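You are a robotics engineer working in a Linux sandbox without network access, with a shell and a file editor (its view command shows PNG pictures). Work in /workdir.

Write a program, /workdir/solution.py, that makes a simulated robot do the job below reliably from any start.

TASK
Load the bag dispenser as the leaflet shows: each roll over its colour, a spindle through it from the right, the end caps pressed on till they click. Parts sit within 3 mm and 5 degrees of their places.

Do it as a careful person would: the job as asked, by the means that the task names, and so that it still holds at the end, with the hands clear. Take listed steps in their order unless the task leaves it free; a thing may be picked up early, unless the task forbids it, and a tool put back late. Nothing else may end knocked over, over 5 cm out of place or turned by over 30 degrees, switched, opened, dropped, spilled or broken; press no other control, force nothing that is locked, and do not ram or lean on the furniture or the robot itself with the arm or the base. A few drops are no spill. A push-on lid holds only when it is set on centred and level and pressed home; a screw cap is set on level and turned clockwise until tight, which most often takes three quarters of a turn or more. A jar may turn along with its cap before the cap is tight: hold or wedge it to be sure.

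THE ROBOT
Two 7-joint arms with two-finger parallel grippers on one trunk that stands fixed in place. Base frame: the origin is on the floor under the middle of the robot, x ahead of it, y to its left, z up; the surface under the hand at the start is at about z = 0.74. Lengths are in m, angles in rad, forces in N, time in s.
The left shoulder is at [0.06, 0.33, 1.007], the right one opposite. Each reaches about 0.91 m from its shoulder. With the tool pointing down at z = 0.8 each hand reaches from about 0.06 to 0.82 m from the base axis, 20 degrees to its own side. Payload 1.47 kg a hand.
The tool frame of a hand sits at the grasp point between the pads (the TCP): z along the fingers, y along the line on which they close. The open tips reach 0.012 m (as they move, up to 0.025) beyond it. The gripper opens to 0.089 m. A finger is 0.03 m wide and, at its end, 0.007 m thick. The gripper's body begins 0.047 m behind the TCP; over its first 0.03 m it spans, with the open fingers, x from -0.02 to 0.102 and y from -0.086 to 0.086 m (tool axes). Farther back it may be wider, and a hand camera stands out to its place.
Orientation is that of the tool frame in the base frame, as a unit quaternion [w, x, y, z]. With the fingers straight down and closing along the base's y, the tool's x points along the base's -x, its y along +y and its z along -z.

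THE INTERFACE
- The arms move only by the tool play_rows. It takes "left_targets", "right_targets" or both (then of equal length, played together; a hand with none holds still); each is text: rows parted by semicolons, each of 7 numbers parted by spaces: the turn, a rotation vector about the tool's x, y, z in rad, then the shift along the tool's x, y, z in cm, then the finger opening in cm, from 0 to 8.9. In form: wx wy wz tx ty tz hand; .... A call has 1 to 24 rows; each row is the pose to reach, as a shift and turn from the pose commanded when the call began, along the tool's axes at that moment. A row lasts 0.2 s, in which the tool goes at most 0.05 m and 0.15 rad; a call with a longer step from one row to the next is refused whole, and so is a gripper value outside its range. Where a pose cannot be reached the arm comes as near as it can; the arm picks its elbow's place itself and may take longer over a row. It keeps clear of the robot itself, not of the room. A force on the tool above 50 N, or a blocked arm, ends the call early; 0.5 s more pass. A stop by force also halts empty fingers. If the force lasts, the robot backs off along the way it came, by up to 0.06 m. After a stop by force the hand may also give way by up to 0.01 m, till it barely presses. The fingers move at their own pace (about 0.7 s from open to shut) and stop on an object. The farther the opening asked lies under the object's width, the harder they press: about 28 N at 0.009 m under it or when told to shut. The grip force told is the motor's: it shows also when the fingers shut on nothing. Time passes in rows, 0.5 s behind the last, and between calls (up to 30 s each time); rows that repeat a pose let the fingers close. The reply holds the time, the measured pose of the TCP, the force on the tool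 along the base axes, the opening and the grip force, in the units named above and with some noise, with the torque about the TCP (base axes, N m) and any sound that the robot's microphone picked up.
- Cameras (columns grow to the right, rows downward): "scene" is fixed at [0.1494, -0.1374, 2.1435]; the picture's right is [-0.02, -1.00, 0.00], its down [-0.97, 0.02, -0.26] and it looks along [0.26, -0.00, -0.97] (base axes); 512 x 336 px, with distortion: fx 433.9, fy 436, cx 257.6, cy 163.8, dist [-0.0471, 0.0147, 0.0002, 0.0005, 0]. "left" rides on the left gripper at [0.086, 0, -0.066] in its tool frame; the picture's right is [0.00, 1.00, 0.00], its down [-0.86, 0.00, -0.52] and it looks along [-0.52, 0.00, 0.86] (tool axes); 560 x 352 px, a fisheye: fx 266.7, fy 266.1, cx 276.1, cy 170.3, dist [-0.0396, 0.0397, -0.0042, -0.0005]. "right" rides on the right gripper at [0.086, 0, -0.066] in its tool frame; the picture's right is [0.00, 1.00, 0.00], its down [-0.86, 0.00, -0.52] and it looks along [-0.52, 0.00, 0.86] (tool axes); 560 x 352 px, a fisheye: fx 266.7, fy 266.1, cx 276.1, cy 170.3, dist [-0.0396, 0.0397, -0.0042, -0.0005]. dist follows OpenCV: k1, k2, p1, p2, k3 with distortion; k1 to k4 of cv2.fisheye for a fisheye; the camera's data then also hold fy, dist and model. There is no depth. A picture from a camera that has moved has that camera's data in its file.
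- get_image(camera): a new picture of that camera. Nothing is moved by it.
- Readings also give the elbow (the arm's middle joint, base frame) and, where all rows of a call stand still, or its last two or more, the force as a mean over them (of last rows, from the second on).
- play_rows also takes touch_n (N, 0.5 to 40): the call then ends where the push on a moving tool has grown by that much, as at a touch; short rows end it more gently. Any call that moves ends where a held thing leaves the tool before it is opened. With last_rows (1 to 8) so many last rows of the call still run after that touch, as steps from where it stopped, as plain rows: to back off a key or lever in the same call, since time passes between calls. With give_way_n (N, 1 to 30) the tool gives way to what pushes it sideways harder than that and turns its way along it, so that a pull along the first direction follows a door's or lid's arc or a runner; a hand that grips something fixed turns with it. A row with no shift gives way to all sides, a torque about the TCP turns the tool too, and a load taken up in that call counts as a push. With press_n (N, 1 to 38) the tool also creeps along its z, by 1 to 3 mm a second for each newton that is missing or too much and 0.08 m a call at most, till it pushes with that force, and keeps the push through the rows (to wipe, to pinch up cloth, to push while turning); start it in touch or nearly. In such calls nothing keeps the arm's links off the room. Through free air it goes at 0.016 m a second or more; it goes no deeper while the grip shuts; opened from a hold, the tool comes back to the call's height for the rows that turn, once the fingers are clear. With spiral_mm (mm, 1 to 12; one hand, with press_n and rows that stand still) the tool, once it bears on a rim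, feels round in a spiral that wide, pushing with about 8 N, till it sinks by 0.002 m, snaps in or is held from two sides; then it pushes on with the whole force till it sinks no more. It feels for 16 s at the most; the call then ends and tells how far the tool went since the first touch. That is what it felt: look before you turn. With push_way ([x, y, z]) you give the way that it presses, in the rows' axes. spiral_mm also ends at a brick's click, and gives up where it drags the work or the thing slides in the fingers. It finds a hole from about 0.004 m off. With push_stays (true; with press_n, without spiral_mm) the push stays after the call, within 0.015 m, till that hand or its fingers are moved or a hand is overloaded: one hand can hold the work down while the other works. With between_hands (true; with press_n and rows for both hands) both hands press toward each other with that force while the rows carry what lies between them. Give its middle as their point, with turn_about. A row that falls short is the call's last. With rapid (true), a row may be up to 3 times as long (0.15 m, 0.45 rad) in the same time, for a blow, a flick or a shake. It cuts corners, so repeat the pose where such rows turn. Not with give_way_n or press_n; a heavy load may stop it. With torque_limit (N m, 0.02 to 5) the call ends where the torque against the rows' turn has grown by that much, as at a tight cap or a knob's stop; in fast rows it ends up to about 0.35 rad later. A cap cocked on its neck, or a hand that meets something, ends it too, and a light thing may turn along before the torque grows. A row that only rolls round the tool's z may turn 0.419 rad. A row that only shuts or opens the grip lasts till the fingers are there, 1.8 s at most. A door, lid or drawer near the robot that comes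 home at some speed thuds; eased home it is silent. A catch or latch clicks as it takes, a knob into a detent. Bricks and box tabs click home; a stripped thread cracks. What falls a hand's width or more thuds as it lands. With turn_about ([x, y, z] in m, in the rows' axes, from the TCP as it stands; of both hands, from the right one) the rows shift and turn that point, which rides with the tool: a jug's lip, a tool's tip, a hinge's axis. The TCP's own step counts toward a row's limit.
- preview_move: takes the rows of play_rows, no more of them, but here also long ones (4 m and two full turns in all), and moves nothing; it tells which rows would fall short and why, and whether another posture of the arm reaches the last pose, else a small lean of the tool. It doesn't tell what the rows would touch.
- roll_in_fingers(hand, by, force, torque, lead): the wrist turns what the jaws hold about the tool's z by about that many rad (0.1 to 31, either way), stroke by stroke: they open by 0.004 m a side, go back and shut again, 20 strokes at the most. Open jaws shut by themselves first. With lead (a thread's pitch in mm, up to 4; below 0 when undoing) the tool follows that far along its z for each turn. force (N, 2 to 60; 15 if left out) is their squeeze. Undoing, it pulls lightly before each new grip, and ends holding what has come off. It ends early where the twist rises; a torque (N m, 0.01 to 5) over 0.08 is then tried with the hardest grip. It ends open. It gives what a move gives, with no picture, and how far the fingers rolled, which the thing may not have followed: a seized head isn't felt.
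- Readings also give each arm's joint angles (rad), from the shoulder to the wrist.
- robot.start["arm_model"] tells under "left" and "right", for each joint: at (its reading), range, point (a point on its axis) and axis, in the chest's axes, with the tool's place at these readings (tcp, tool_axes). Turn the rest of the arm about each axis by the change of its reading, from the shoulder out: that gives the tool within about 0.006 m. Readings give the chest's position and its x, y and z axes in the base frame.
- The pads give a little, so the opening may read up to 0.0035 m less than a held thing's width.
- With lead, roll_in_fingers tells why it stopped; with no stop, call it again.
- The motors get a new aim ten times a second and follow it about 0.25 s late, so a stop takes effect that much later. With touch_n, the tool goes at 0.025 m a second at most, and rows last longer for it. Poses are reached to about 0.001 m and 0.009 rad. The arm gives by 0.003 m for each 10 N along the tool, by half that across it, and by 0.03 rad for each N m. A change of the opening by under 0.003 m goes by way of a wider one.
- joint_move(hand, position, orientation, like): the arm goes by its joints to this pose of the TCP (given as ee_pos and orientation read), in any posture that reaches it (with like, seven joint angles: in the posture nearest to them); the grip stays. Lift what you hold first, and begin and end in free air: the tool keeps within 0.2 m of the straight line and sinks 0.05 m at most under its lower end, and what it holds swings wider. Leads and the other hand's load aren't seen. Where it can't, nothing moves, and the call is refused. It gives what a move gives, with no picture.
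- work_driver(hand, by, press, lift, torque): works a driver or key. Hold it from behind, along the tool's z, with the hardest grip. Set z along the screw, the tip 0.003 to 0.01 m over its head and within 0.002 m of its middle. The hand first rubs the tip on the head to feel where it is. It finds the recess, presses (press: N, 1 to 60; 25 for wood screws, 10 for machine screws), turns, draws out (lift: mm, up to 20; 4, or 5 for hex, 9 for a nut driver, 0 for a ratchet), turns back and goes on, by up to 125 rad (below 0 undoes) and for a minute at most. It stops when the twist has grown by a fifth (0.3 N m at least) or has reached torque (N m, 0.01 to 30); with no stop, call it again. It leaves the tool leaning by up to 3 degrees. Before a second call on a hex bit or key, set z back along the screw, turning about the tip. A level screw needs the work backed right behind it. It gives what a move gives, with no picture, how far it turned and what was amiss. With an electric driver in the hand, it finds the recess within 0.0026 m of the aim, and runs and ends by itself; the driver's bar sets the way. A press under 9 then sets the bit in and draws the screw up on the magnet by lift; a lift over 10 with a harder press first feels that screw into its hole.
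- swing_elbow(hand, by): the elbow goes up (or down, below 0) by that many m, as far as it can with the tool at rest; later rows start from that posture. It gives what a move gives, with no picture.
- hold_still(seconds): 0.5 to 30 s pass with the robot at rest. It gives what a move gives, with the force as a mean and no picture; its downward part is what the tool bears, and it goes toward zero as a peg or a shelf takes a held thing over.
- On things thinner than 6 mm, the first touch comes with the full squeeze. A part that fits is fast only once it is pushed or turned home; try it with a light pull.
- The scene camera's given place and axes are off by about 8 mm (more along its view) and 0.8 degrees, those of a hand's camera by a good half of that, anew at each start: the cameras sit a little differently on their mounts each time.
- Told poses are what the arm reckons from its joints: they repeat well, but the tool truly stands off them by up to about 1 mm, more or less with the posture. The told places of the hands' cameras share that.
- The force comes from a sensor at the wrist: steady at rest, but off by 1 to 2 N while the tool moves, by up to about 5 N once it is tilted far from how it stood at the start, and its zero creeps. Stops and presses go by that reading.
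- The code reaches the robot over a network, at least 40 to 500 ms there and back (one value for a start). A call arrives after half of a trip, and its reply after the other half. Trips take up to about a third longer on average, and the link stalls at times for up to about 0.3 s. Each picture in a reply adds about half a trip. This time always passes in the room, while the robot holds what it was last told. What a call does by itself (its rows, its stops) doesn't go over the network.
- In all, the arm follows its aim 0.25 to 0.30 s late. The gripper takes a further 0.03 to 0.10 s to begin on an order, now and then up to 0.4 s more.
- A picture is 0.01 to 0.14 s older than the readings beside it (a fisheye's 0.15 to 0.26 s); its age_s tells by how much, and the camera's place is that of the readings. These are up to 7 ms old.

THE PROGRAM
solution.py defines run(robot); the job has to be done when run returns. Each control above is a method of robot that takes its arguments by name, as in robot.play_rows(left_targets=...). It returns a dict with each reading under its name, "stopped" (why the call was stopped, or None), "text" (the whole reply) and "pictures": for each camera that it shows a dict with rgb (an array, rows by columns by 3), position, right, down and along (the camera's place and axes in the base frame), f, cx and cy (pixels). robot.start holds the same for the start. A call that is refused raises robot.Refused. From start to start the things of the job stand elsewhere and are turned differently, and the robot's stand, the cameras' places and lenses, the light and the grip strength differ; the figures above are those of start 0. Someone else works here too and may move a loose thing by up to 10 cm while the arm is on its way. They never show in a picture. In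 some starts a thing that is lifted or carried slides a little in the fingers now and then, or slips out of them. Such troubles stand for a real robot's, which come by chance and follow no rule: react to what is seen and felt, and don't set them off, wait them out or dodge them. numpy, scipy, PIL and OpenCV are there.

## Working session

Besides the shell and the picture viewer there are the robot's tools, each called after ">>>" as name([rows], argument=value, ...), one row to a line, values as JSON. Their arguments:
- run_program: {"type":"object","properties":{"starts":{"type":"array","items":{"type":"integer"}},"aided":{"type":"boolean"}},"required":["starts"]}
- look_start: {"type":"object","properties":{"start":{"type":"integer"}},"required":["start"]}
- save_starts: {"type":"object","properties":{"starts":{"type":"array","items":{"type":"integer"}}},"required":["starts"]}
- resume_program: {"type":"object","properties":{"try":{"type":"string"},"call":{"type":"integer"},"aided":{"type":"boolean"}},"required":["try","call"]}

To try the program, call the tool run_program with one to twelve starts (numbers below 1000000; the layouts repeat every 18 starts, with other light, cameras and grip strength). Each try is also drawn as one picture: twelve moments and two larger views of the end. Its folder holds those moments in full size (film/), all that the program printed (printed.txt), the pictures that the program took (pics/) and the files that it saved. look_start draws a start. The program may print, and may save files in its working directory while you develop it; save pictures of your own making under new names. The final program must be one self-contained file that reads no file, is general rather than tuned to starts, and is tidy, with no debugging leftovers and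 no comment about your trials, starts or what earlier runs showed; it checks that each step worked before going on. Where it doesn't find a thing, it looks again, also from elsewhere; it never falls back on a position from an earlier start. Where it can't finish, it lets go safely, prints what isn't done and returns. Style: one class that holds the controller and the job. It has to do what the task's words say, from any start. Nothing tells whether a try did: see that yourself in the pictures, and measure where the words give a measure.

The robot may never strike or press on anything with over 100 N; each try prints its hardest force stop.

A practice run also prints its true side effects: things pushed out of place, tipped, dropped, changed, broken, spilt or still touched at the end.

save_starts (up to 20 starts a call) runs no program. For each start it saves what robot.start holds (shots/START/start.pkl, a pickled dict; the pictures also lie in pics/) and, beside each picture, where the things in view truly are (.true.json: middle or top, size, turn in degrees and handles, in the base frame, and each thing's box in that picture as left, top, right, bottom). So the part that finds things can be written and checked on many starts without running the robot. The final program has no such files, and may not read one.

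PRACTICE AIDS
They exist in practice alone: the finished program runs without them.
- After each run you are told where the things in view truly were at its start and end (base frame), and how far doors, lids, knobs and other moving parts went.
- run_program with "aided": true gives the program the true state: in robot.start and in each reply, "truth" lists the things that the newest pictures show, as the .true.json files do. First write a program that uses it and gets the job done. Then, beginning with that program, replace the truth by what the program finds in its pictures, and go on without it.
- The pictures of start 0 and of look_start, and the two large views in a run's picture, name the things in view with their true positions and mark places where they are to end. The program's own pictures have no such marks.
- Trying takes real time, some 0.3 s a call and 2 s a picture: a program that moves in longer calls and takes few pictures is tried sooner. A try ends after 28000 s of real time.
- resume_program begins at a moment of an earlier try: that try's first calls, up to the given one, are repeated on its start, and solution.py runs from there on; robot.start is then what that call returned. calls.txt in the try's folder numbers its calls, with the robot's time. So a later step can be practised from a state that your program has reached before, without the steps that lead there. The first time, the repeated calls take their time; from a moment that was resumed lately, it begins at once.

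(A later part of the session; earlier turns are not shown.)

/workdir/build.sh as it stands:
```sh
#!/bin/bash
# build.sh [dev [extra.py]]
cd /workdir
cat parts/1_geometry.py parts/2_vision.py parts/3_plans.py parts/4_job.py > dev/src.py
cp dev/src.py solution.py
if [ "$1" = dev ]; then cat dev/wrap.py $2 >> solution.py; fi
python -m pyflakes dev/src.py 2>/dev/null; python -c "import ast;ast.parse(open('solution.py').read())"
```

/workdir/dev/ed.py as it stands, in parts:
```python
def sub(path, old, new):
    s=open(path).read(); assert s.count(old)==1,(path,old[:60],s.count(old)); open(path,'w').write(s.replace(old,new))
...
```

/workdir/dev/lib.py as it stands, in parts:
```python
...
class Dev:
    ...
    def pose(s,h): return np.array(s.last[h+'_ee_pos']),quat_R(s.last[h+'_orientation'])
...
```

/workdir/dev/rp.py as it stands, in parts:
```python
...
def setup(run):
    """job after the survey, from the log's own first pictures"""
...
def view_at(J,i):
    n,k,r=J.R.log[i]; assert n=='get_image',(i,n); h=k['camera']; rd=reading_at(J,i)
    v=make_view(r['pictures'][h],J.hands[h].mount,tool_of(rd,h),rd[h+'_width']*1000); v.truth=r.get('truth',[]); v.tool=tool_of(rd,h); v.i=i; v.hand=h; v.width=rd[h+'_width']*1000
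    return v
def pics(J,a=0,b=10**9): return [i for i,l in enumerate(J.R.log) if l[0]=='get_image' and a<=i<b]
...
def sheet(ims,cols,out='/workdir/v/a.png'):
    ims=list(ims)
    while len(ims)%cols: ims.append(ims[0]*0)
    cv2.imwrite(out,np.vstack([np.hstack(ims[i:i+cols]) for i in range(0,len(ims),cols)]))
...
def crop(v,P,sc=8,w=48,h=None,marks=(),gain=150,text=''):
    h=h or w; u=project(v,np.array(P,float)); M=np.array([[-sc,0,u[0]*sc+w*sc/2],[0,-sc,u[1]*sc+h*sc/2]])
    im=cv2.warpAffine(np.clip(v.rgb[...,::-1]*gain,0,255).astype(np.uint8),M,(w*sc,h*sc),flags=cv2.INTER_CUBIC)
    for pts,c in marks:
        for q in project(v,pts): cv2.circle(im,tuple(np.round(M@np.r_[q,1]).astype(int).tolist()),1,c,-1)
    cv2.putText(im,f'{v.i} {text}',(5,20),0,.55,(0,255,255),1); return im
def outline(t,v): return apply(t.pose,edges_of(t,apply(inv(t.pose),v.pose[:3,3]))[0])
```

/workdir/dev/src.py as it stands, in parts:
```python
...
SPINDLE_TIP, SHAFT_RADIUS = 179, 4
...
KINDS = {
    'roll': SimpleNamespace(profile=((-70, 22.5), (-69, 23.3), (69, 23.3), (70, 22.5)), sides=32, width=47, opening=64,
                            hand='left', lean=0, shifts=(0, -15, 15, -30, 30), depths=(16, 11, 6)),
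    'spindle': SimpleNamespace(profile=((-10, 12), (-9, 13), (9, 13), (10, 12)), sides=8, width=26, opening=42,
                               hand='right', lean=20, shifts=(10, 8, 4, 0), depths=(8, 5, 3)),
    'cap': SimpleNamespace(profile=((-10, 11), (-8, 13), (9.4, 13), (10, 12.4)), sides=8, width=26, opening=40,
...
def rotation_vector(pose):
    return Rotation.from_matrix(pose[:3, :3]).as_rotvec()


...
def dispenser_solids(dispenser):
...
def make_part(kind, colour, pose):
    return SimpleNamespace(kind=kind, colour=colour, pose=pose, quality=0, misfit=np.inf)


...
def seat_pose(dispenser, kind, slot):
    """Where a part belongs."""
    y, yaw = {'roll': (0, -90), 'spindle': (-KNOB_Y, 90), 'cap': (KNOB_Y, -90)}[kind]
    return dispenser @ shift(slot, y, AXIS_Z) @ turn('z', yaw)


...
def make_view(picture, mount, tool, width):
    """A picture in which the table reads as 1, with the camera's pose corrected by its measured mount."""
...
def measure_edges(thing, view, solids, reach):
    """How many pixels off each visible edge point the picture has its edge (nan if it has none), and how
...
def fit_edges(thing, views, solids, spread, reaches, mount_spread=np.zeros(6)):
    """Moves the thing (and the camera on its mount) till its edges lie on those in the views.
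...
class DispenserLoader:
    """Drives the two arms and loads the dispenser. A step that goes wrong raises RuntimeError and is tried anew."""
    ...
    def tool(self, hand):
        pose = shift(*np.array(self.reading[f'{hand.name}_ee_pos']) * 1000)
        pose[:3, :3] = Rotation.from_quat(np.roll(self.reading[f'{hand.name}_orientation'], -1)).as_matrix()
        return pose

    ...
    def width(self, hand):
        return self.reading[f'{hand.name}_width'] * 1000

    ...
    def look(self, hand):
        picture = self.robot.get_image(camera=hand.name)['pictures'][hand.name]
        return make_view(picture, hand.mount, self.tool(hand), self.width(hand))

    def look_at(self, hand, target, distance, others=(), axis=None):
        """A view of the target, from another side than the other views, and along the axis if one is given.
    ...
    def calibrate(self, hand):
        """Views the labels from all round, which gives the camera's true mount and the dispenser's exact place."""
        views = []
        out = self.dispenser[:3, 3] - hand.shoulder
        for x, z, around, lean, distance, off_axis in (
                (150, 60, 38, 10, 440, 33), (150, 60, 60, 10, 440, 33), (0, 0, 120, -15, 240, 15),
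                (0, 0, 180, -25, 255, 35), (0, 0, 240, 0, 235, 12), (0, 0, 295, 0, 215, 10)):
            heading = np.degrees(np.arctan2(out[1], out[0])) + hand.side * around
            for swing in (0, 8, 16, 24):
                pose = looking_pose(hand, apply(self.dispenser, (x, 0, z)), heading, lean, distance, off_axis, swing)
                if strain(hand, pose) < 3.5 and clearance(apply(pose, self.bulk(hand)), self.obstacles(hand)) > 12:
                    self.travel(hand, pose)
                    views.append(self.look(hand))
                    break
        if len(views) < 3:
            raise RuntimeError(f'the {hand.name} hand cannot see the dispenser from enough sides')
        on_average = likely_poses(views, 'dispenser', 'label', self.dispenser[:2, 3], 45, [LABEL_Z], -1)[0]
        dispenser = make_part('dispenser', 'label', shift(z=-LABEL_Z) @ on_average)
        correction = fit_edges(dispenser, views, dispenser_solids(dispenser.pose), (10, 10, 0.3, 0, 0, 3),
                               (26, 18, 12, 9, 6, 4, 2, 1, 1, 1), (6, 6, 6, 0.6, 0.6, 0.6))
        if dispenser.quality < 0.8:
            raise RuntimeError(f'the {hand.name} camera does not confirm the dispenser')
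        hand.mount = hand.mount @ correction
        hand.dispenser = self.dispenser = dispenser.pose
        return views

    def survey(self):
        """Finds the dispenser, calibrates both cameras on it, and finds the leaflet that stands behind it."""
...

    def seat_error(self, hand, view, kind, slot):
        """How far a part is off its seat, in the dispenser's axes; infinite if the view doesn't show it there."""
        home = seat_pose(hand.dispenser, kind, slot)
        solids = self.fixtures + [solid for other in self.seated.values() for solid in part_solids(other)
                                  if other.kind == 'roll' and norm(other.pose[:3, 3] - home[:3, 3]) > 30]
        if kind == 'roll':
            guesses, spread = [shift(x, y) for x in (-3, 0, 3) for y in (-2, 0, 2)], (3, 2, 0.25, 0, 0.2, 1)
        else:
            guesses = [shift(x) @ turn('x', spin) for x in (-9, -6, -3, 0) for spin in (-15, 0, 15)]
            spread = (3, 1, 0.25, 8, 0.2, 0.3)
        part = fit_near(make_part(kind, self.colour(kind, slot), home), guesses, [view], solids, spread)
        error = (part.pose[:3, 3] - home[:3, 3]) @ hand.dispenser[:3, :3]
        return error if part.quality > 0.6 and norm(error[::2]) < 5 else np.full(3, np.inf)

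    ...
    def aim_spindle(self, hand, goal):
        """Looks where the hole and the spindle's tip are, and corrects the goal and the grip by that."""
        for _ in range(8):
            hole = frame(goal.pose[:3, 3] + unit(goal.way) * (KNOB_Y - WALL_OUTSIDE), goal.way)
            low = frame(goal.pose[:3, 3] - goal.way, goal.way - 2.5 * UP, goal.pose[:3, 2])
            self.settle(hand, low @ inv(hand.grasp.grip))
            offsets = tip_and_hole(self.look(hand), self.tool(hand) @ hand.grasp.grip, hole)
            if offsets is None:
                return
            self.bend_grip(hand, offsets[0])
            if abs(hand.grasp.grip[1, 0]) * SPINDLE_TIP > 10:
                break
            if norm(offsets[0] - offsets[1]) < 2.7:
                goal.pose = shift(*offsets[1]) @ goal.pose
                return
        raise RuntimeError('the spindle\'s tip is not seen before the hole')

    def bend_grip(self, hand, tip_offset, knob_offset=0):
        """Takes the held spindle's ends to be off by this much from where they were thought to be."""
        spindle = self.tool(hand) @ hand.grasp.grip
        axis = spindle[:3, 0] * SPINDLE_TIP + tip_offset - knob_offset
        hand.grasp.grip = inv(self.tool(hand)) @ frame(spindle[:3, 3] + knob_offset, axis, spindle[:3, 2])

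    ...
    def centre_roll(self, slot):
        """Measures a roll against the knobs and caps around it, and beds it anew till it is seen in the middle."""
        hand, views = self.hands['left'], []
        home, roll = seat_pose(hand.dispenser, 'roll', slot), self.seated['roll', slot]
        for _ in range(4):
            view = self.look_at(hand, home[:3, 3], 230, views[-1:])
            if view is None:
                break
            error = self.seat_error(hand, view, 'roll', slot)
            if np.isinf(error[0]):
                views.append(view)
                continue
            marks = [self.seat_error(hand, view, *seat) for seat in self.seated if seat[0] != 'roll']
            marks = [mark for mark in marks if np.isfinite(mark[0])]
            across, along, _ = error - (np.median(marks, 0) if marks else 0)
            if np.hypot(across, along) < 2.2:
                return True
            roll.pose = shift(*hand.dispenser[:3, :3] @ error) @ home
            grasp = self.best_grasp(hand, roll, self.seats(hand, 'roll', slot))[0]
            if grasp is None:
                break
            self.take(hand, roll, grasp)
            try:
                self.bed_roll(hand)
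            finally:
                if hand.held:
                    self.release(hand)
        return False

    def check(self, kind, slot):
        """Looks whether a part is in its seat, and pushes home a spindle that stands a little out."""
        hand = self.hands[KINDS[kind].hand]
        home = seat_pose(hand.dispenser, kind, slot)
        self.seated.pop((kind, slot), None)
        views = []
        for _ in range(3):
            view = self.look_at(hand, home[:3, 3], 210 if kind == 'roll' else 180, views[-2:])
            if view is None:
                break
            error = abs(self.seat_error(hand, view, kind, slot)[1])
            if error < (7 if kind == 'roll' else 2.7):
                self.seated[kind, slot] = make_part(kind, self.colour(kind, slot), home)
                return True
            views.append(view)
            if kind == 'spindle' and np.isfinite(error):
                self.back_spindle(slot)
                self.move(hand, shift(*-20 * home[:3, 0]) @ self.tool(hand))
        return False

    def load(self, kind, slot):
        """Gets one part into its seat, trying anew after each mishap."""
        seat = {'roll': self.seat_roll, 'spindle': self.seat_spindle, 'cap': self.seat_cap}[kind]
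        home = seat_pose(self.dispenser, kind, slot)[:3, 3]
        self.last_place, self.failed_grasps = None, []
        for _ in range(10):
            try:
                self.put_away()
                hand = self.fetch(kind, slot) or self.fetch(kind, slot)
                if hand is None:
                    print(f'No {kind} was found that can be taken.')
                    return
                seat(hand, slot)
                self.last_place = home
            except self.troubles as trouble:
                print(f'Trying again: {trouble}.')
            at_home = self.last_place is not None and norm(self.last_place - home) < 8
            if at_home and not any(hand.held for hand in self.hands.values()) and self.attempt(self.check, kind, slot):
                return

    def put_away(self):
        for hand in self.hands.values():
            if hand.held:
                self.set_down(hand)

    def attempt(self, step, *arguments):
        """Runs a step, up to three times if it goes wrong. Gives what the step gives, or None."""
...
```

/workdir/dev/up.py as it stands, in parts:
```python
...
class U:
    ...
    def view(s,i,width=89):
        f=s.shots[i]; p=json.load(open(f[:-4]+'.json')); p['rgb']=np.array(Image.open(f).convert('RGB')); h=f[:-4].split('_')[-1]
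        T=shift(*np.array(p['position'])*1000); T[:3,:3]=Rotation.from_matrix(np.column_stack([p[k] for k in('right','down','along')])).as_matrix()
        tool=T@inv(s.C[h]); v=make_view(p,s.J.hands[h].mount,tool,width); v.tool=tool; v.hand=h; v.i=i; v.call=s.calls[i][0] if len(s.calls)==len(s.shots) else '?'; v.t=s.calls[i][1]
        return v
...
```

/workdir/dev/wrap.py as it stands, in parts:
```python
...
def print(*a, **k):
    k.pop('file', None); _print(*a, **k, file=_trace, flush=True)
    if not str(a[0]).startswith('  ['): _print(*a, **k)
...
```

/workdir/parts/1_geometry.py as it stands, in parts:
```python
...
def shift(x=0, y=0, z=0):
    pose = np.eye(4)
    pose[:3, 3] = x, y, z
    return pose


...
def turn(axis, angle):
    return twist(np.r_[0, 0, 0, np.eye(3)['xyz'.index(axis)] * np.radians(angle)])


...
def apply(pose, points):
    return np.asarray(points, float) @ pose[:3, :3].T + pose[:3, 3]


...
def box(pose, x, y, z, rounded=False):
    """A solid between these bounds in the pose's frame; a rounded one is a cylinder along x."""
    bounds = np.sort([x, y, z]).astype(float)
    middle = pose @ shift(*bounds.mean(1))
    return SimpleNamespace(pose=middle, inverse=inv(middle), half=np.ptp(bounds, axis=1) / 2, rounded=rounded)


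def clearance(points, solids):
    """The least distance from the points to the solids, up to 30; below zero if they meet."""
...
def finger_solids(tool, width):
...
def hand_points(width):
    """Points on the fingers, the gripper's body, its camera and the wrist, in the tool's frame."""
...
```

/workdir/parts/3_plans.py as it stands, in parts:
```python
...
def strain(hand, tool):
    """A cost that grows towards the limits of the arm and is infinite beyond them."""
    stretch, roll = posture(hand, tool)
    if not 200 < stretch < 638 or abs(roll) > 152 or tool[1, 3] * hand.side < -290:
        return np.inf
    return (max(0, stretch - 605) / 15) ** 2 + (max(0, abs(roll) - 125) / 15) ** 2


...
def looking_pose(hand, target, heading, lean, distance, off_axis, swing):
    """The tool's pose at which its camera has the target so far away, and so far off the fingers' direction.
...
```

View /workdir/v/a.png

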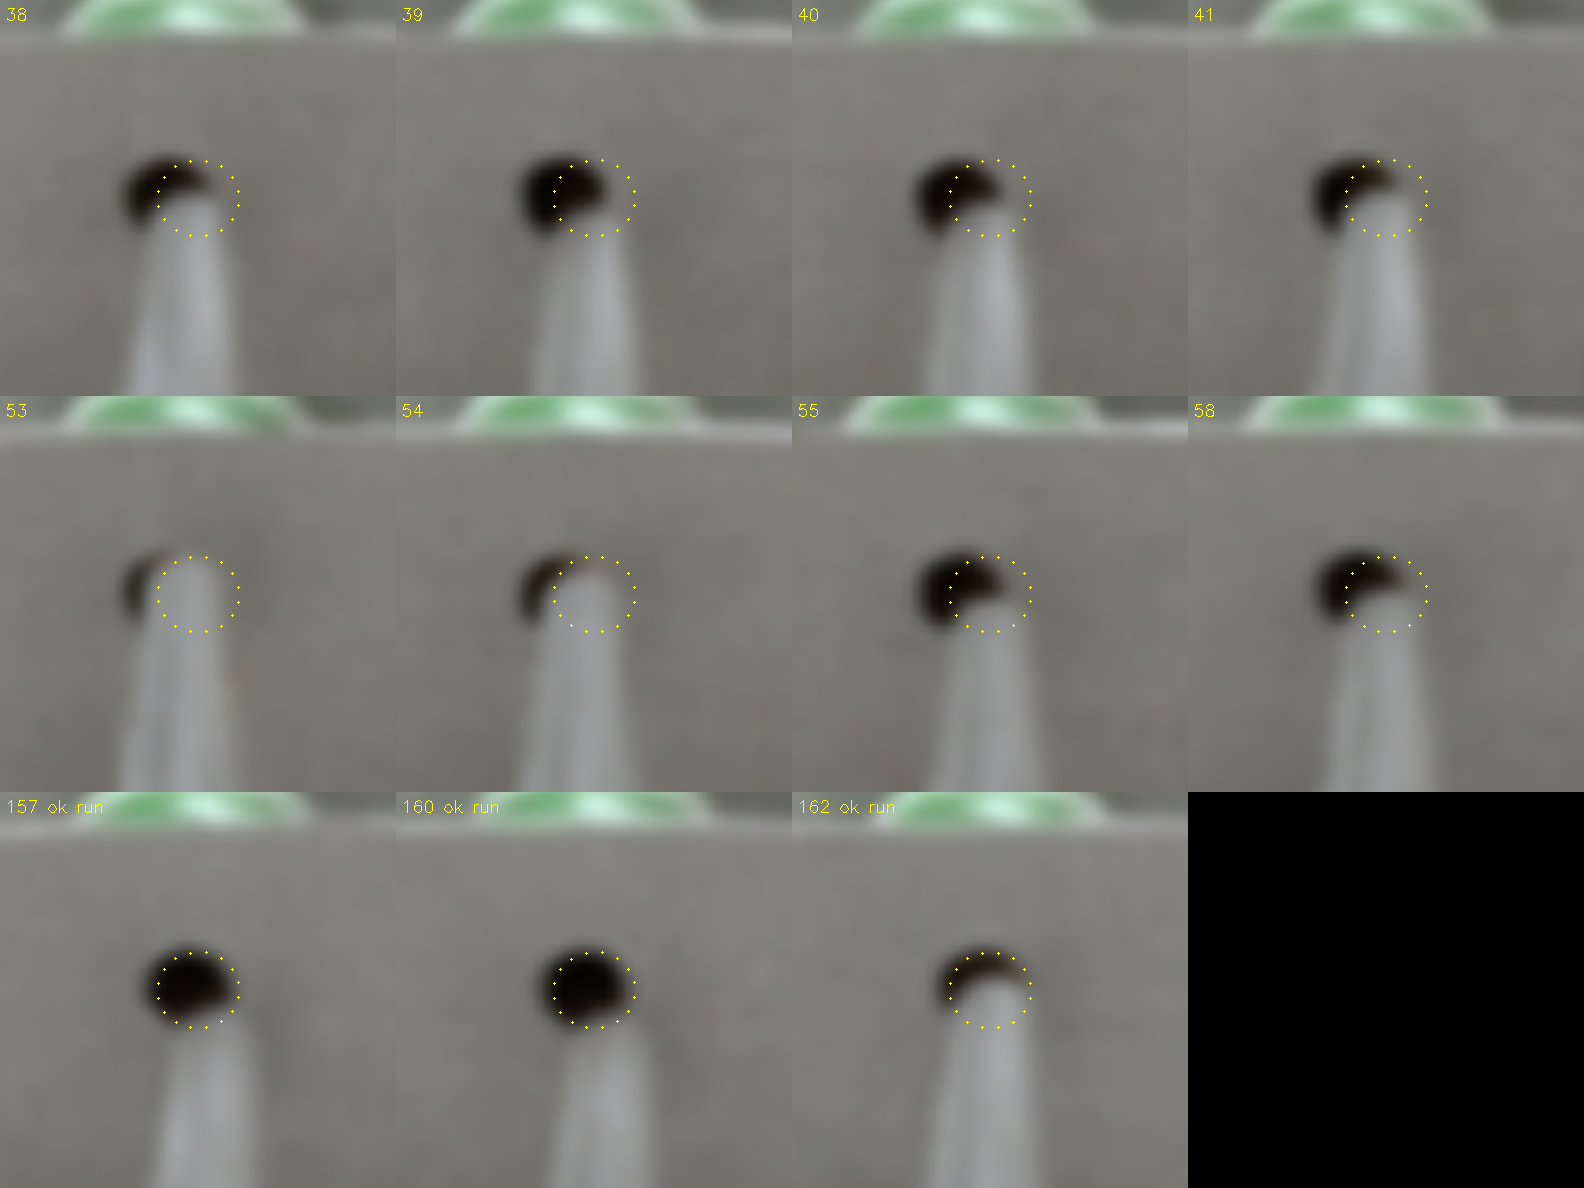

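```bash
cd /workdir/dev && cat > t61.py <<'E'
from up import *
u=U('028_start132','029'); J=u.J; J2=setup('029')
A=[u.view(i) for i in range(6)]; B=[view_at(J2,i) for i in pics(J2)[:6]]
ims=[]
for JJ,V in((J,A),(J2,B)):
    d=make_part('dispenser','label',JJ.hands['right'].dispenser)
    for v in V:
        e=measure_edges(d,v,dispenser_solids(d.pose),3); ok=np.isfinite(e.gaps)
        # best image-plane shift
        d2=make_part('dispenser','label',d.pose.copy()); fit_edges(d2,[v],dispenser_solids(d.pose),(5,5,0.01,0,0,2),(3,2,1,1))
        print(v.i,v.tool[:3,3],v.tool[:3,2]*100,'n',len(e.gaps),'found',ok.sum(),'rms',np.sqrt(np.mean(e.gaps[ok]**2)).round(2),'alone',d2.pose[:3,3]-d.pose[:3,3],np.degrees(rotation_vector(d2.pose))[2].round(2))
        ims.append(crop(v,d.pose[:3,3],sc=1,w=280,marks=[(outline(d,v),(0,255,255))]))
    print()
for i in range(1,8): print(J2.R.log[i][0], J2.R.log[i][2].get('time_s'))
sheet(ims,6)
E
python t61.py; head -18 ../runs/029_start132/calls.txt | tr '\n' ';'; for f in 004 007 010 012 016 019; do python -c "import json;print(json.load(open('../runs/028_start132/pics/${f}_right.json'))['age_s'])"; done
```

```text
0 [ 571.04  -94.77 1071.65] [ 15.95  -6.31 -98.52] n 90 found 90 rms 0.31 alone [-0.19 -0.29 -0.  ] 0.56
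1 [ 613.56  -29.17 1071.35] [ 12.55 -11.84 -98.5 ] n 74 found 74 rms 0.29 alone [ 0.26 -0.19 -0.  ] 0.63
2 [ 594.69 -235.4   894.66] [  6.48  24.96 -96.62] n 96 found 96 rms 0.3 alone [0.21 0.03 0.  ] 0.62
3 [ 606.34 -171.92  895.53] [ 40.97  11.88 -90.45] n 96 found 96 rms 0.28 alone [-0.02  0.1  -0.  ] 0.61
4 [ 585.6  -145.62  903.37] [   0.5     0.41 -100.  ] n 85 found 85 rms 0.48 alone [-0.3  0.5 -0. ] 0.69
5 [ 619.01 -124.18  886.09] [  -0.21   -0.13 -100.  ] n 96 found 96 rms 0.4 alone [ 0.04 -0.42  0.  ] 0.67

3 [ 571.1  -95.6 1071.8] [ 16.14  -6.77 -98.46] n 90 found 90 rms 0.36 alone [ 0.5  -0.09 -0.  ] 0.04
6 [ 614.2  -30.4 1071.6] [ 12.38 -11.9  -98.51] n 74 found 74 rms 0.33 alone [-0.29  0.09 -0.  ] 0.15
8 [ 594.2 -237.3  893.5] [  6.31  24.51 -96.74] n 96 found 96 rms 0.24 alone [-0.07  0.01  0.  ] 0.17
10 [ 604.5 -174.   895.3] [ 40.69  11.99 -90.56] n 96 found 96 rms 0.35 alone [ 0.23  0.12 -0.  ] 0.21
13 [ 583.1 -146.3  903.9] [  -0.11    0.26 -100.  ] n 85 found 85 rms 0.37 alone [-0.32  0.16 -0.  ] 0.24
16 [ 618.1 -124.3  886.1] [  -0.13    0.15 -100.  ] n 96 found 96 rms 0.29 alone [ 0.04 -0.13  0.  ] 0.21

play_rows 3.7
play_rows 5.6
get_image None
swing_elbow 7.2
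play_rows 9.0
get_image None
play_rows 12.7
1 3.7 s play_rows;2 5.6 s play_rows;3 5.9 s get_image;4 7.2 s swing_elbow;5 9.0 s play_rows;6 9.2 s get_image;7 12.7 s play_rows;8 12.9 s get_image;9 15.8 s play_rows;10 16.1 s get_image;11 17.5 s swing_elbow;12 20.7 s play_rows;13 21.0 s get_image;14 22.6 s swing_elbow;15 24.9 s play_rows;16 25.2 s get_image;17 29.2 s play_rows;18 33.7 s play_rows;0.214
0.218
0.228
0.226
0.207
0.234
```

View /workdir/v/a.png

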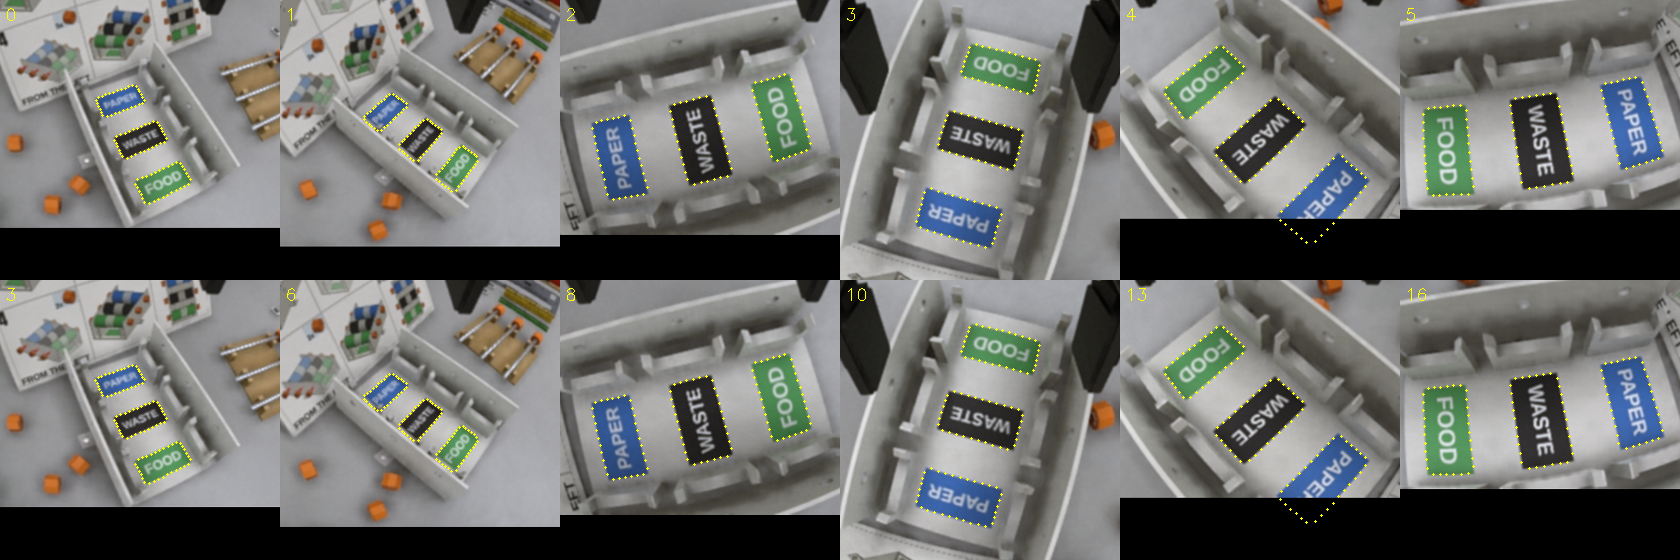

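```bash
cd /workdir/dev && cat > t62.py <<'E'
from up import *
u=U('028_start132','029'); last=None; out=[]
for i in range(38,len(u.shots)):
    f=u.shots[i]; p=json.load(open(f[:-4]+'.json')); h=f[:-4].split('_')[-1]
    T=shift(*np.array(p['position'])*1000); T[:3,:3]=Rotation.from_matrix(np.column_stack([p[k] for k in('right','down','along')])).as_matrix(); T=T@inv(u.C[h]); x=T[:3,3]
    aim=h=='right' and abs(x[1]+455)<8 and abs(x[2]-814)<8
    tag=f'AIM{int(round(x[0]/78-.9))-6}' if aim else h[0]+('hi' if x[2]>950 else 'near' if x[1]>-420 else 'lo')
    if tag!=last: out.append([tag,i,0,u.calls[i][1]])
    out[-1][2]+=1; last=tag
print(' '.join(f'{t}x{n}'+(f'@{i}({s})' if 'AIM' in t or 'near' in t else '') for t,i,n,s in out))
E
python t62.py; grep -h "calibrate \[" ../runs/02[2-6]*/trace.txt | awk '{print}' | sed -E 's/.*calibrate \[.(r|l)[a-z]*.\] \[([^]]*)\] ([-0-9.]+).*/\1 \3/' | sort -k1,1 -k2,2g | awk '{a[$1]=a[$1]" "$2} END{for(k in a)print k,a[k]}'; sed -n 1,60p ../parts/1_geometry.py
```

```text
AIM0x9@38(276.6) rhix2 rlox4 AIM0x9@53(336.8) rhix2 rlox4 AIM0x9@68(395.6) rhix2 rlox4 AIM0x9@83(454.3) rhix2 rlox4 AIM0x9@98(514.5) rhix2 rlox4 AIM0x9@113(573.7) rhix2 rlox4 AIM0x9@128(635.7) rhix2 rlox4 AIM0x9@143(695.4) rhix2 rlox4 AIM0x2@158(748.0) rnearx1@160(774.5) rhix1 rlox4 AIM1x2@166(802.4) rnearx1@168(826.1) rhix1 rlox4 AIM2x9@174(858.2) rhix2 rlox4 AIM2x9@189(920.9) rhix2 rlox4 AIM2x9@204(979.2) rhix2 rlox4 AIM2x9@219(1034.3) rhix2 rlox4 AIM2x9@234(1097.6) rhix2 rlox4 AIM2x9@249(1156.3) rhix2 rlox4 AIM2x9@264(1217.3) rhix2 rlox4 AIM2x9@279(1276.9) rhix2 rlox4 AIM2x9@294(1338.9) rhix2 rlox4 AIM2x9@309(1400.5) lnearx6@318(1426.0) rhix2 rlox4 AIM1x26@330(1538.2) rhix2 rlox4 AIM1x26@362(1731.1) rhix2 rlox4 AIM1x26@394(1902.3) rhix2 rlox4 AIM1x26@426(2049.8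) rhix2 rlox4 AIM1x26@458(2196.4) rhix2 rlox4 AIM1x26@490(2340.6) rhix2 rlox4 AIM1x26@522(2495.6) rhix2 rlox4 AIM1x26@554(2640.2) rhix2 rlox4 AIM1x26@586(2782.3) rhix2 rlox4 AIM1x26@618(2954.4) rhix2 rlox4 AIM2x2@650(3102.8) rnearx1@652(3129.6) lhix1 lnearx6@654(3140.2) lhix1 lnearx11@661(3196.1) rnearx2@672(3269.9)
[15-29]  calibrate
[27-40]  calibrate
[29-42]  calibrate
l  -1.02 -0.83 -0.50 -0.49 -0.19 -0.16 -0.11 -0.02 -0.02 0.01 0.03 0.07 0.07 0.08 0.15 0.16 0.16 0.17 0.27 0.31 0.35 0.43 0.48 0.54 0.67 0.67
[14-27]  calibrate
[1-14]  calibrate
[1-15]  calibrate
r  -0.38 -0.26 -0.11 -0.11 -0.11 -0.11 -0.09 -0.08 -0.08 -0.07 -0.07 -0.07 -0.07 -0.04 -0.01 0.00 0.02 0.03 0.09 0.12 0.15 0.16 0.18 0.21 0.22 0.23
"""Loads the bag dispenser: each roll over its colour, a spindle through it from the right, a cap on from the left.

Lengths are in mm, angles in degrees unless said otherwise, and poses are 4 x 4 matrices in the base frame.
The dispenser's frame stands on the table under its middle, with x towards the back and y to the left.
A part's frame has x along its axis, towards a spindle's tip or a cap's bore, and a spindle's origin is in its knob.
"""
import contextlib
import functools
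import itertools
from types import SimpleNamespace

import cv2
import numpy as np
from numpy.linalg import inv, norm
from scipy import ndimage
from scipy.optimize import minimize, nnls
from scipy.spatial.transform import Rotation

TABLE_Z = 740
SLOTS = (-78, 0, 78)
LABEL_Z, AXIS_Z, HOLE_Z, WALL_TOP = 4.3, 57, 58.2, 80
WALL_INSIDE, WALL_OUTSIDE, HOLE_RADIUS = 74.5, 78.5, 5.1
KNOB_Y = 89
BAND = 16
SPINDLE_TIP, SHAFT_RADIUS = 179, 4
CAMERA_IN_TOOL = np.array([86., 0, -66])
USUAL_POSTURE = (0, -20, -25, 130, 0, 70)
UP = np.array([0., 0, 1])

# profile: (place along the axis, half the width); lean, shifts and depths: the grasps, the best first.
KINDS = {
    'roll': SimpleNamespace(profile=((-70, 22.5), (-69, 23.3), (69, 23.3), (70, 22.5)), sides=32, width=47, opening=64,
                            hand='left', lean=0, shifts=(0, -15, 15, -30, 30), depths=(16, 11, 6)),
    'spindle': SimpleNamespace(profile=((-10, 12), (-9, 13), (9, 13), (10, 12)), sides=8, width=26, opening=42,
                               hand='right', lean=20, shifts=(10, 8, 4, 0), depths=(8, 5, 3)),
    'cap': SimpleNamespace(profile=((-10, 11), (-8, 13), (9.4, 13), (10, 12.4)), sides=8, width=26, opening=40,
                           hand='left', lean=10, shifts=(10, 7, 13, 0, -7, -12), depths=(7, 4, 2)),
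}
# Weights of red, green and blue under which a thing's outline is a step down, whatever lies behind it.
CONTRAST = {'orange': (1, -1.25, 0), 'green': (-0.6, 1, -0.6), 'blue': (-1.3, 0, 1), 'black': (0, -0.6, 0),
            'label': (-0.6, 0, 0)}


# ---------------------------------------------------------------- poses and solids

def shift(x=0, y=0, z=0):
    pose = np.eye(4)
    pose[:3, 3] = x, y, z
    return pose


def twist(step):
    """The pose for a shift and a rotation vector (rad)."""
    pose = shift(*step[:3])
    pose[:3, :3] = cv2.Rodrigues(np.array(step[3:6], float))[0]
    return pose


def turn(axis, angle):
    return twist(np.r_[0, 0, 0, np.eye(3)['xyz'.index(axis)] * np.radians(angle)])
```

```bash
cd /workdir/dev && cat > t63.py <<'E'
import cv2,numpy as np,json
for n in('000_right','000_left','000_scene'):
    a,b=[cv2.imread(f'/workdir/runs/{r}_start132/pics/{n}.png',0).astype(np.float32) for r in('028','029')]
    W=np.eye(2,3,dtype=np.float32); cc,W=cv2.findTransformECC(a,b,W,cv2.MOTION_EUCLIDEAN); print(n,cc,W.round(4).tolist(),a.mean(),b.mean())
    print([json.load(open(f'/workdir/runs/{r}_start132/pics/{n}.json'))['position'] for r in('028','029')])
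E
python t63.py; grep -n "def looking_pose" -A14 ../parts/*.py | cut -d- -f3-; grep -n "def seat_pose" -A8 ../parts/*.py| cut -d- -f3-
```

```text
000_right 1.000000003624058 [[1.0, 0.0, -0.0], [-0.0, 1.0, -0.0]] 104.681076 104.681076
[[0.3434, -0.1731, 1.0806], [0.3434, -0.1731, 1.0806]]
000_left 1.0000000112085408 [[1.0, -0.0, -0.0], [0.0, 1.0, -0.0]] 108.452194 108.452194
[[0.347, 0.2396, 1.0817], [0.347, 0.2396, 1.0817]]
000_scene 0.9999999841882976 [[1.0, 0.0, -0.0], [-0.0, 1.0, 0.0]] 99.51595 99.51595
[[0.1585, -0.1357, 2.172], [0.1585, -0.1357, 2.172]]
../parts/3_plans.py:23:def looking_pose(hand, target, heading, lean, distance, off_axis, swing):
    """The tool's pose at which its camera has the target so far away, and so far off the fingers' direction.
    The whole is swung about the target towards the shoulder, to spare the arm."""
    back = unit(np.cross(target - hand.shoulder, UP)) * np.radians(swing)
    tool = twist(np.r_[0, 0, 0, back]) @ tool_turn(heading, lean)
    sight = apply(turn('y', -off_axis), distance * UP)
    return shift(*target - apply(tool, CAMERA_IN_TOOL + sight)) @ tool


def grasps(part, makeshift):
    """The ways to take a part, the cheapest first. Each has the tool's pose, and the grip: the part's pose in the tool.
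    Makeshift ones, such as a roll by its end or a spindle by its shaft, only serve to lay it somewhere else.
    A roll should keep its tilt round its own axis, since it rolls back to the side that it lay on."""
    kind = KINDS[part.kind]
    if part.kind == 'roll':
../parts/1_geometry.py:221:def seat_pose(dispenser, kind, slot):
    """Where a part belongs."""
    y, yaw = {'roll': (0, -90), 'spindle': (-KNOB_Y, 90), 'cap': (KNOB_Y, -90)}[kind]
    return dispenser @ shift(slot, y, AXIS_Z) @ turn('z', yaw)
```

```bash
cd /workdir && sed -n 1,22p parts/3_plans.py; grep -n "def tool_turn" -A6 parts/1_geometry.py; grep -n "def dispenser_solids" -A16 parts/1_geometry.py; cat dev/ed.py; cd dev; cat > t64.py <<'E'
from rp import *
J=setup('029'); v0=view_at(J,3)
def poses_for(hand,D,table):
    out=D[:3,3]-hand.shoulder; P=[]
    behind=box(D@shift(130)@turn('y',20),(0,400),(-400,400),(-200,290)); obs=[J.table]+dispenser_solids(D)+[behind]
    for x,z,around,lean,distance,off in table:
        heading=np.degrees(np.arctan2(out[1],out[0]))+hand.side*around
        for swing in(0,8,16,24):
            pose=looking_pose(hand,apply(D,(x,0,z)),heading,lean,distance,off,swing)
            if strain(hand,pose)<3.5 and clearance(apply(pose,hand_points(89)),obs)>12: P.append(pose); break
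        else: P.append(None)
    return P
C=inv(v0.tool)@v0.pose
def jac(D,pose):
    v=SimpleNamespace(**vars(v0)); v.pose=pose@C; v.fingers=finger_solids(pose,90); v.layers={}
    e=measure_edges(make_part('dispenser','label',D),v,dispenser_solids(D),2); return e.change,e.share
to_rad=np.r_[1,1,1,np.radians((1,1,1))]
def errors(D,P):
    spread=np.r_[np.array((10,10,.3,0,0,3))*to_rad,np.array((6,6,6,.6,.6,.6))*to_rad,.5]
    Js=[jac(D,p)[0] for p in P if p is not None]; A=np.vstack(Js)*spread; w=1/(.36+.1)/3
    K=np.linalg.solve(A.T@A*w+np.eye(13),A.T*w)*spread[:,None]; cov=0; k=0
    for j in Js:
        G=K[:,k:k+len(j)]@j[:,6:12]*np.r_[.3,.3,.3,np.radians([.05]*3)]; cov=cov+G@G.T+K[:,k:k+len(j)]@K[:,k:k+len(j)].T*.09; k+=len(j)
    R=(K@np.vstack(Js)-np.eye(13))[:,6:12]*np.r_[3,3,3,np.radians([.35]*3)]; cov=cov+R@R.T
    s=np.sqrt(np.diag(cov)); return np.r_[s[:2],np.degrees(s[5]),s[6:9],np.degrees(s[9:12])]
OLD=[(150,60,38,10,440,33),(150,60,60,10,440,33),(0,0,120,-15,240,15),(0,0,180,-25,255,35),(0,0,240,0,235,12),(0,0,295,0,215,10)]
if __name__=='__main__':
  for h in J.hands.values():
    for x,y in((560,-75),(610,-175)):
        D=shift(x,y,740); P=poses_for(h,D,OLD); print(h.name,x,y,sum(p is not None for p in P),errors(D,P))
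E
python t64.py
```

```text
# ---------------------------------------------------------------- reach and grasps

def posture(hand, tool):
    """How far the arm stretches for this pose of the tool, and about where its last joint then stands."""
    along = tool[:3, 2]
    out = tool[:3, 3] - 247 * along - hand.shoulder
    radial = unit(out - along * (out @ along))
    return norm(out - 76 * radial), hand.side * np.degrees(np.arctan2(radial @ tool[:3, 1], radial @ tool[:3, 0]))


def strain(hand, tool):
    """A cost that grows towards the limits of the arm and is infinite beyond them."""
    stretch, roll = posture(hand, tool)
    if not 200 < stretch < 638 or abs(roll) > 152 or tool[1, 3] * hand.side < -290:
        return np.inf
    return (max(0, stretch - 605) / 15) ** 2 + (max(0, abs(roll) - 125) / 15) ** 2


def tightness(gap):
    return np.inf if gap < 0.8 else max(0, 4 - gap) ** 2 / 3


83:def tool_turn(heading, lean):
84-    """Fingers down, the camera looking towards the heading, and the fingers swung that way by the lean."""
85-    return turn('z', heading) @ turn('y', 180 - lean)
86-
87-
88-def difference(a, b):
89-    """How far apart two poses are: the distance and the angle."""
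196:def dispenser_solids(dispenser):
197-    solids = [box(dispenser, (-118, 118), (-WALL_INSIDE, WALL_INSIDE), (0, 4.5))]
198-    for side in (dispenser, dispenser @ turn('z', 180)):
199-        solids += [box(side, (-118, 118), (WALL_INSIDE, WALL_OUTSIDE), (0, WALL_TOP)),
200-                   box(side, (-10, 10), (WALL_OUTSIDE, 99), (0, 4)),
201-                   box(side, (-109, 109), (47, 57), (0, 33.5))]
202-        solids += [box(side, posts, (47, 57), (0, 58))
203-                   for posts in ((-109, -102.5), (-53.5, -24.5), (24.5, 53.5), (102.5, 109))]
204-    return solids
205-
206-
207-def make_part(kind, colour, pose):
208-    return SimpleNamespace(kind=kind, colour=colour, pose=pose, quality=0, misfit=np.inf)
209-
210-
211-def part_solids(part, margin=0):
212-    end, radius = np.max(KINDS[part.kind].profile, 0) + margin
def sub(path, old, new):
    s=open(path).read(); assert s.count(old)==1,(path,old[:60],s.count(old)); open(path,'w').write(s.replace(old,new))
def between(path,a,b,new):
    s=open(path).read(); assert s.count(a)==1,(a,s.count(a)); i=s.index(a); j=s.index(b,i); open(path,'w').write(s[:i]+new+s[j:])
G='/workdir/parts/1_geometry.py'; V='/workdir/parts/2_vision.py'; P='/workdir/parts/3_plans.py'; Jb='/workdir/parts/4_job.py'; W='/workdir/dev/wrap.py'
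left 560 -75 6 [0.23 0.21 0.25 0.77 0.7  0.43 0.14 0.17 0.24]
left 610 -175 6 [0.23 0.21 0.24 0.8  0.73 0.41 0.14 0.18 0.23]
right 560 -75 6 [0.23 0.22 0.26 0.72 0.67 0.46 0.13 0.16 0.24]
right 610 -175 6 [0.23 0.22 0.25 0.68 0.67 0.48 0.14 0.15 0.24]
```

```bash
cd /workdir/dev && cat > t65.py <<'E'
from t64 import *
import functools
cases=[(h,shift(x,y,740)) for h in J.hands.values() for x,y in((560,-75),(610,-175),(610,-75),(560,-175))]
base=[poses_for(h,D,OLD) for h,D in cases]
cands=[(0,0,a,l,d,o) for a in range(0,360,30) for l in(-40,-25,-10,10) for d,o in((300,58),(380,58),(380,50),(400,0),(400,8))]
res=[]
for c in cands:
    P=[poses_for(h,D,[c])[0] for h,D in cases]
    if sum(p is None for p in P)>0: continue
    sh=[jac(D,p)[1] for (h,D),p in zip(cases,P)]
    if min(sh)<.6: continue
    e=np.array([errors(D,b+[p]) for (h,D),b,p in zip(cases,base,P)])
    res.append((e[:,2].mean(),c,e.mean(0),min(sh),np.mean([p[2,3] for p in P]),np.mean([p[2,2] for p in P])))
for r in sorted(res,key=lambda r:r[0])[:22]: print(r[1],r[2],'share %.2f z %.0f down %.2f'%r[3:])
E
time python t65.py
```

```text
(0, 0, 330, -40, 380, 58) [0.19 0.19 0.1  0.7  0.62 0.37 0.11 0.13 0.1 ] share 0.69 z 977 down -0.83
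(0, 0, 300, -40, 380, 58) [0.19 0.19 0.1  0.69 0.62 0.38 0.11 0.13 0.1 ] share 0.77 z 988 down -0.79
(0, 0, 300, -25, 380, 58) [0.19 0.19 0.1  0.7  0.61 0.39 0.11 0.13 0.1 ] share 0.65 z 959 down -0.91
(0, 0, 330, -25, 380, 58) [0.19 0.19 0.1  0.71 0.61 0.38 0.11 0.13 0.1 ] share 0.65 z 957 down -0.92
(0, 0, 270, -40, 380, 58) [0.19 0.19 0.11 0.69 0.61 0.39 0.1  0.13 0.11] share 0.69 z 994 down -0.76
(0, 0, 30, -25, 380, 58) [0.2  0.19 0.11 0.72 0.63 0.41 0.11 0.14 0.1 ] share 0.86 z 957 down -0.92
(0, 0, 30, -40, 380, 58) [0.2  0.19 0.11 0.72 0.64 0.4  0.12 0.14 0.1 ] share 0.74 z 977 down -0.83
(0, 0, 30, -10, 380, 58) [0.2  0.19 0.11 0.73 0.6  0.42 0.11 0.14 0.1 ] share 1.00 z 914 down -0.98
(0, 0, 240, -40, 380, 58) [0.19 0.2  0.11 0.71 0.6  0.4  0.1  0.13 0.11] share 0.82 z 996 down -0.76
(0, 0, 60, -40, 380, 58) [0.21 0.2  0.11 0.72 0.64 0.4  0.12 0.14 0.1 ] share 0.85 z 988 down -0.79
(0, 0, 210, -25, 380, 58) [0.2  0.21 0.11 0.72 0.59 0.42 0.1  0.13 0.12] share 0.84 z 974 down -0.86
(0, 0, 210, -40, 380, 58) [0.2  0.21 0.11 0.71 0.6  0.41 0.1  0.13 0.12] share 0.82 z 997 down -0.76
(0, 0, 270, -25, 380, 58) [0.19 0.2  0.11 0.7  0.59 0.41 0.1  0.13 0.11] share 0.71 z 962 down -0.90
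(0, 0, 240, -25, 380, 58) [0.19 0.2  0.11 0.71 0.59 0.42 0.1  0.13 0.12] share 0.75 z 966 down -0.89
(0, 0, 30, 10, 380, 58) [0.2  0.19 0.11 0.72 0.58 0.43 0.1  0.14 0.1 ] share 0.80 z 832 down -0.98
(0, 0, 300, -40, 300, 58) [0.19 0.18 0.11 0.68 0.63 0.38 0.12 0.13 0.11] share 0.73 z 914 down -0.79
(0, 0, 90, -40, 380, 58) [0.21 0.2  0.11 0.71 0.63 0.41 0.11 0.14 0.11] share 0.92 z 994 down -0.76
(0, 0, 180, -40, 380, 58) [0.21 0.21 0.11 0.71 0.61 0.4  0.1  0.13 0.12] share 0.83 z 997 down -0.75
(0, 0, 330, -25, 380, 50) [0.19 0.19 0.11 0.7  0.63 0.39 0.11 0.13 0.11] share 0.69 z 980 down -0.93
(0, 0, 120, -40, 380, 58) [0.22 0.21 0.11 0.7  0.63 0.4  0.11 0.14 0.11] share 0.99 z 996 down -0.76
(0, 0, 300, -40, 380, 50) [0.19 0.19 0.11 0.69 0.64 0.39 0.11 0.12 0.12] share 0.77 z 999 down -0.80
(0, 0, 180, -25, 380, 58) [0.21 0.21 0.11 0.71 0.59 0.41 0.1  0.13 0.12] share 0.80 z 976 down -0.85
real	0m22.300s
user	0m22.515s
sys	0m0.132s
```

```bash
cd /workdir/dev && cat > e60.py <<'E'
from ed import *
sub(Jb,"""                (150, 60, 38, 10, 440, 33), (150, 60, 60, 10, 440, 33), (0, 0, 120, -15, 240, 15),
                (0, 0, 180, -25, 255, 35), (0, 0, 240, 0, 235, 12), (0, 0, 295, 0, 215, 10)):""",
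"""                (150, 60, 38, 10, 440, 33), (150, 60, 60, 10, 440, 33), (0, 0, 30, -10, 380, 58),
                (0, 0, 120, -15, 240, 15), (0, 0, 180, -25, 255, 35), (0, 0, 240, 0, 235, 12),
                (0, 0, 295, 0, 215, 10), (0, 0, 300, -25, 380, 58)):""")
sub(Jb,"""        return make_view(picture, hand.mount, self.tool(hand), self.width(hand))

    def look_at""","""        view = make_view(picture, hand.mount, self.tool(hand), self.width(hand))
        view.dispenser = hand.dispenser
        return view

    def look_at""")
sub(Jb,"def seat_error(self, hand, view, kind, slot):","def seat_error(self, view, kind, slot):")
sub(Jb,"""        home = seat_pose(hand.dispenser, kind, slot)
        solids = self.fixtures + [solid""","""        home = seat_pose(view.dispenser, kind, slot)
        solids = self.fixtures + [solid""")
sub(Jb,"(part.pose[:3, 3] - home[:3, 3]) @ hand.dispenser[:3, :3]","(part.pose[:3, 3] - home[:3, 3]) @ view.dispenser[:3, :3]")
sub(Jb,"self.seat_error(hand, view, 'roll', slot)","self.seat_error(view, 'roll', slot)")
sub(Jb,"self.seat_error(hand, view, *seat)","self.seat_error(view, *seat)")
sub(Jb,"self.seat_error(hand, view, kind, slot)","self.seat_error(view, kind, slot)")
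sub(Jb,"""            self.bend_grip(hand, offsets[0])
            if abs(hand.grasp.grip[1, 0]) * SPINDLE_TIP > 10:
                break
            if norm(offsets[0] - offsets[1]) < 2.7:
                goal.pose = shift(*offsets[1]) @ goal.pose
                return
""","""            tip_offset, hole_offset = offsets
            self.bend_grip(hand, tip_offset)
            if abs(hand.grasp.grip[1, 0]) * SPINDLE_TIP > 10:
                break
            # A tip that is far from its place may hide the hole.
            miss = norm(tip_offset - hole_offset)
            if min(miss, norm(tip_offset)) < 2.7:
                goal.pose = shift(*hole_offset) @ goal.pose
            if miss < 2.7:
                return
""")
sub(Jb,"""        hand = self.hands[KINDS[kind].hand]
        home = seat_pose(hand.dispenser, kind, slot)
        self.seated.pop((kind, slot), None)
""","""        hand = self.hands[KINDS[kind].hand]
        home = seat_pose(hand.dispenser, kind, slot)
        self.put_away()
        self.seated.pop((kind, slot), None)
""")
sub(Jb,'''        """Gets one part into its seat, trying anew after each mishap."""''','''        """Gets one part into its seat, trying anew after each mishap. A seat that refuses a part may be full."""''')
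sub(Jb,"""            if at_home and not any(hand.held for hand in self.hands.values()) and self.attempt(self.check, kind, slot):
""","""            if (at_home or any(hand.held for hand in self.hands.values())) and self.attempt(self.check, kind, slot):
""")
E
python e60.py && cd .. && cat > dev/calonly.py <<'E'

def job(robot):
    J = DispenserLoader(robot); J.survey()
    for h in J.hands.values(): print(h.name, np.round(h.dispenser[:3, 3], 1), 'yaw %.2f' % np.degrees(rotation_vector(h.dispenser))[2])
    print('leaflet', J.fixtures[-1].half)
E
./build.sh dev dev/calonly.py; awk 'length>120' parts/*; grep -n "seat_error" dev/wrap.py parts/*
```

```text
dev/wrap.py:54:TRACED = ['calibrate', 'inspect', 'best_grasp', 'take', 'measure_held', 'aim_spindle', 'advance', 'seat_error', 'load', 'set_down', 'centre_roll', 'back_spindle', 'check', 'bed_roll', 'press_cap']
parts/4_job.py:392:    def seat_error(self, view, kind, slot):
parts/4_job.py:737:            error = self.seat_error(view, 'roll', slot)
parts/4_job.py:741:            marks = [self.seat_error(view, *seat) for seat in self.seated if seat[0] != 'roll']
parts/4_job.py:769:            error = abs(self.seat_error(view, kind, slot)[1])
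```

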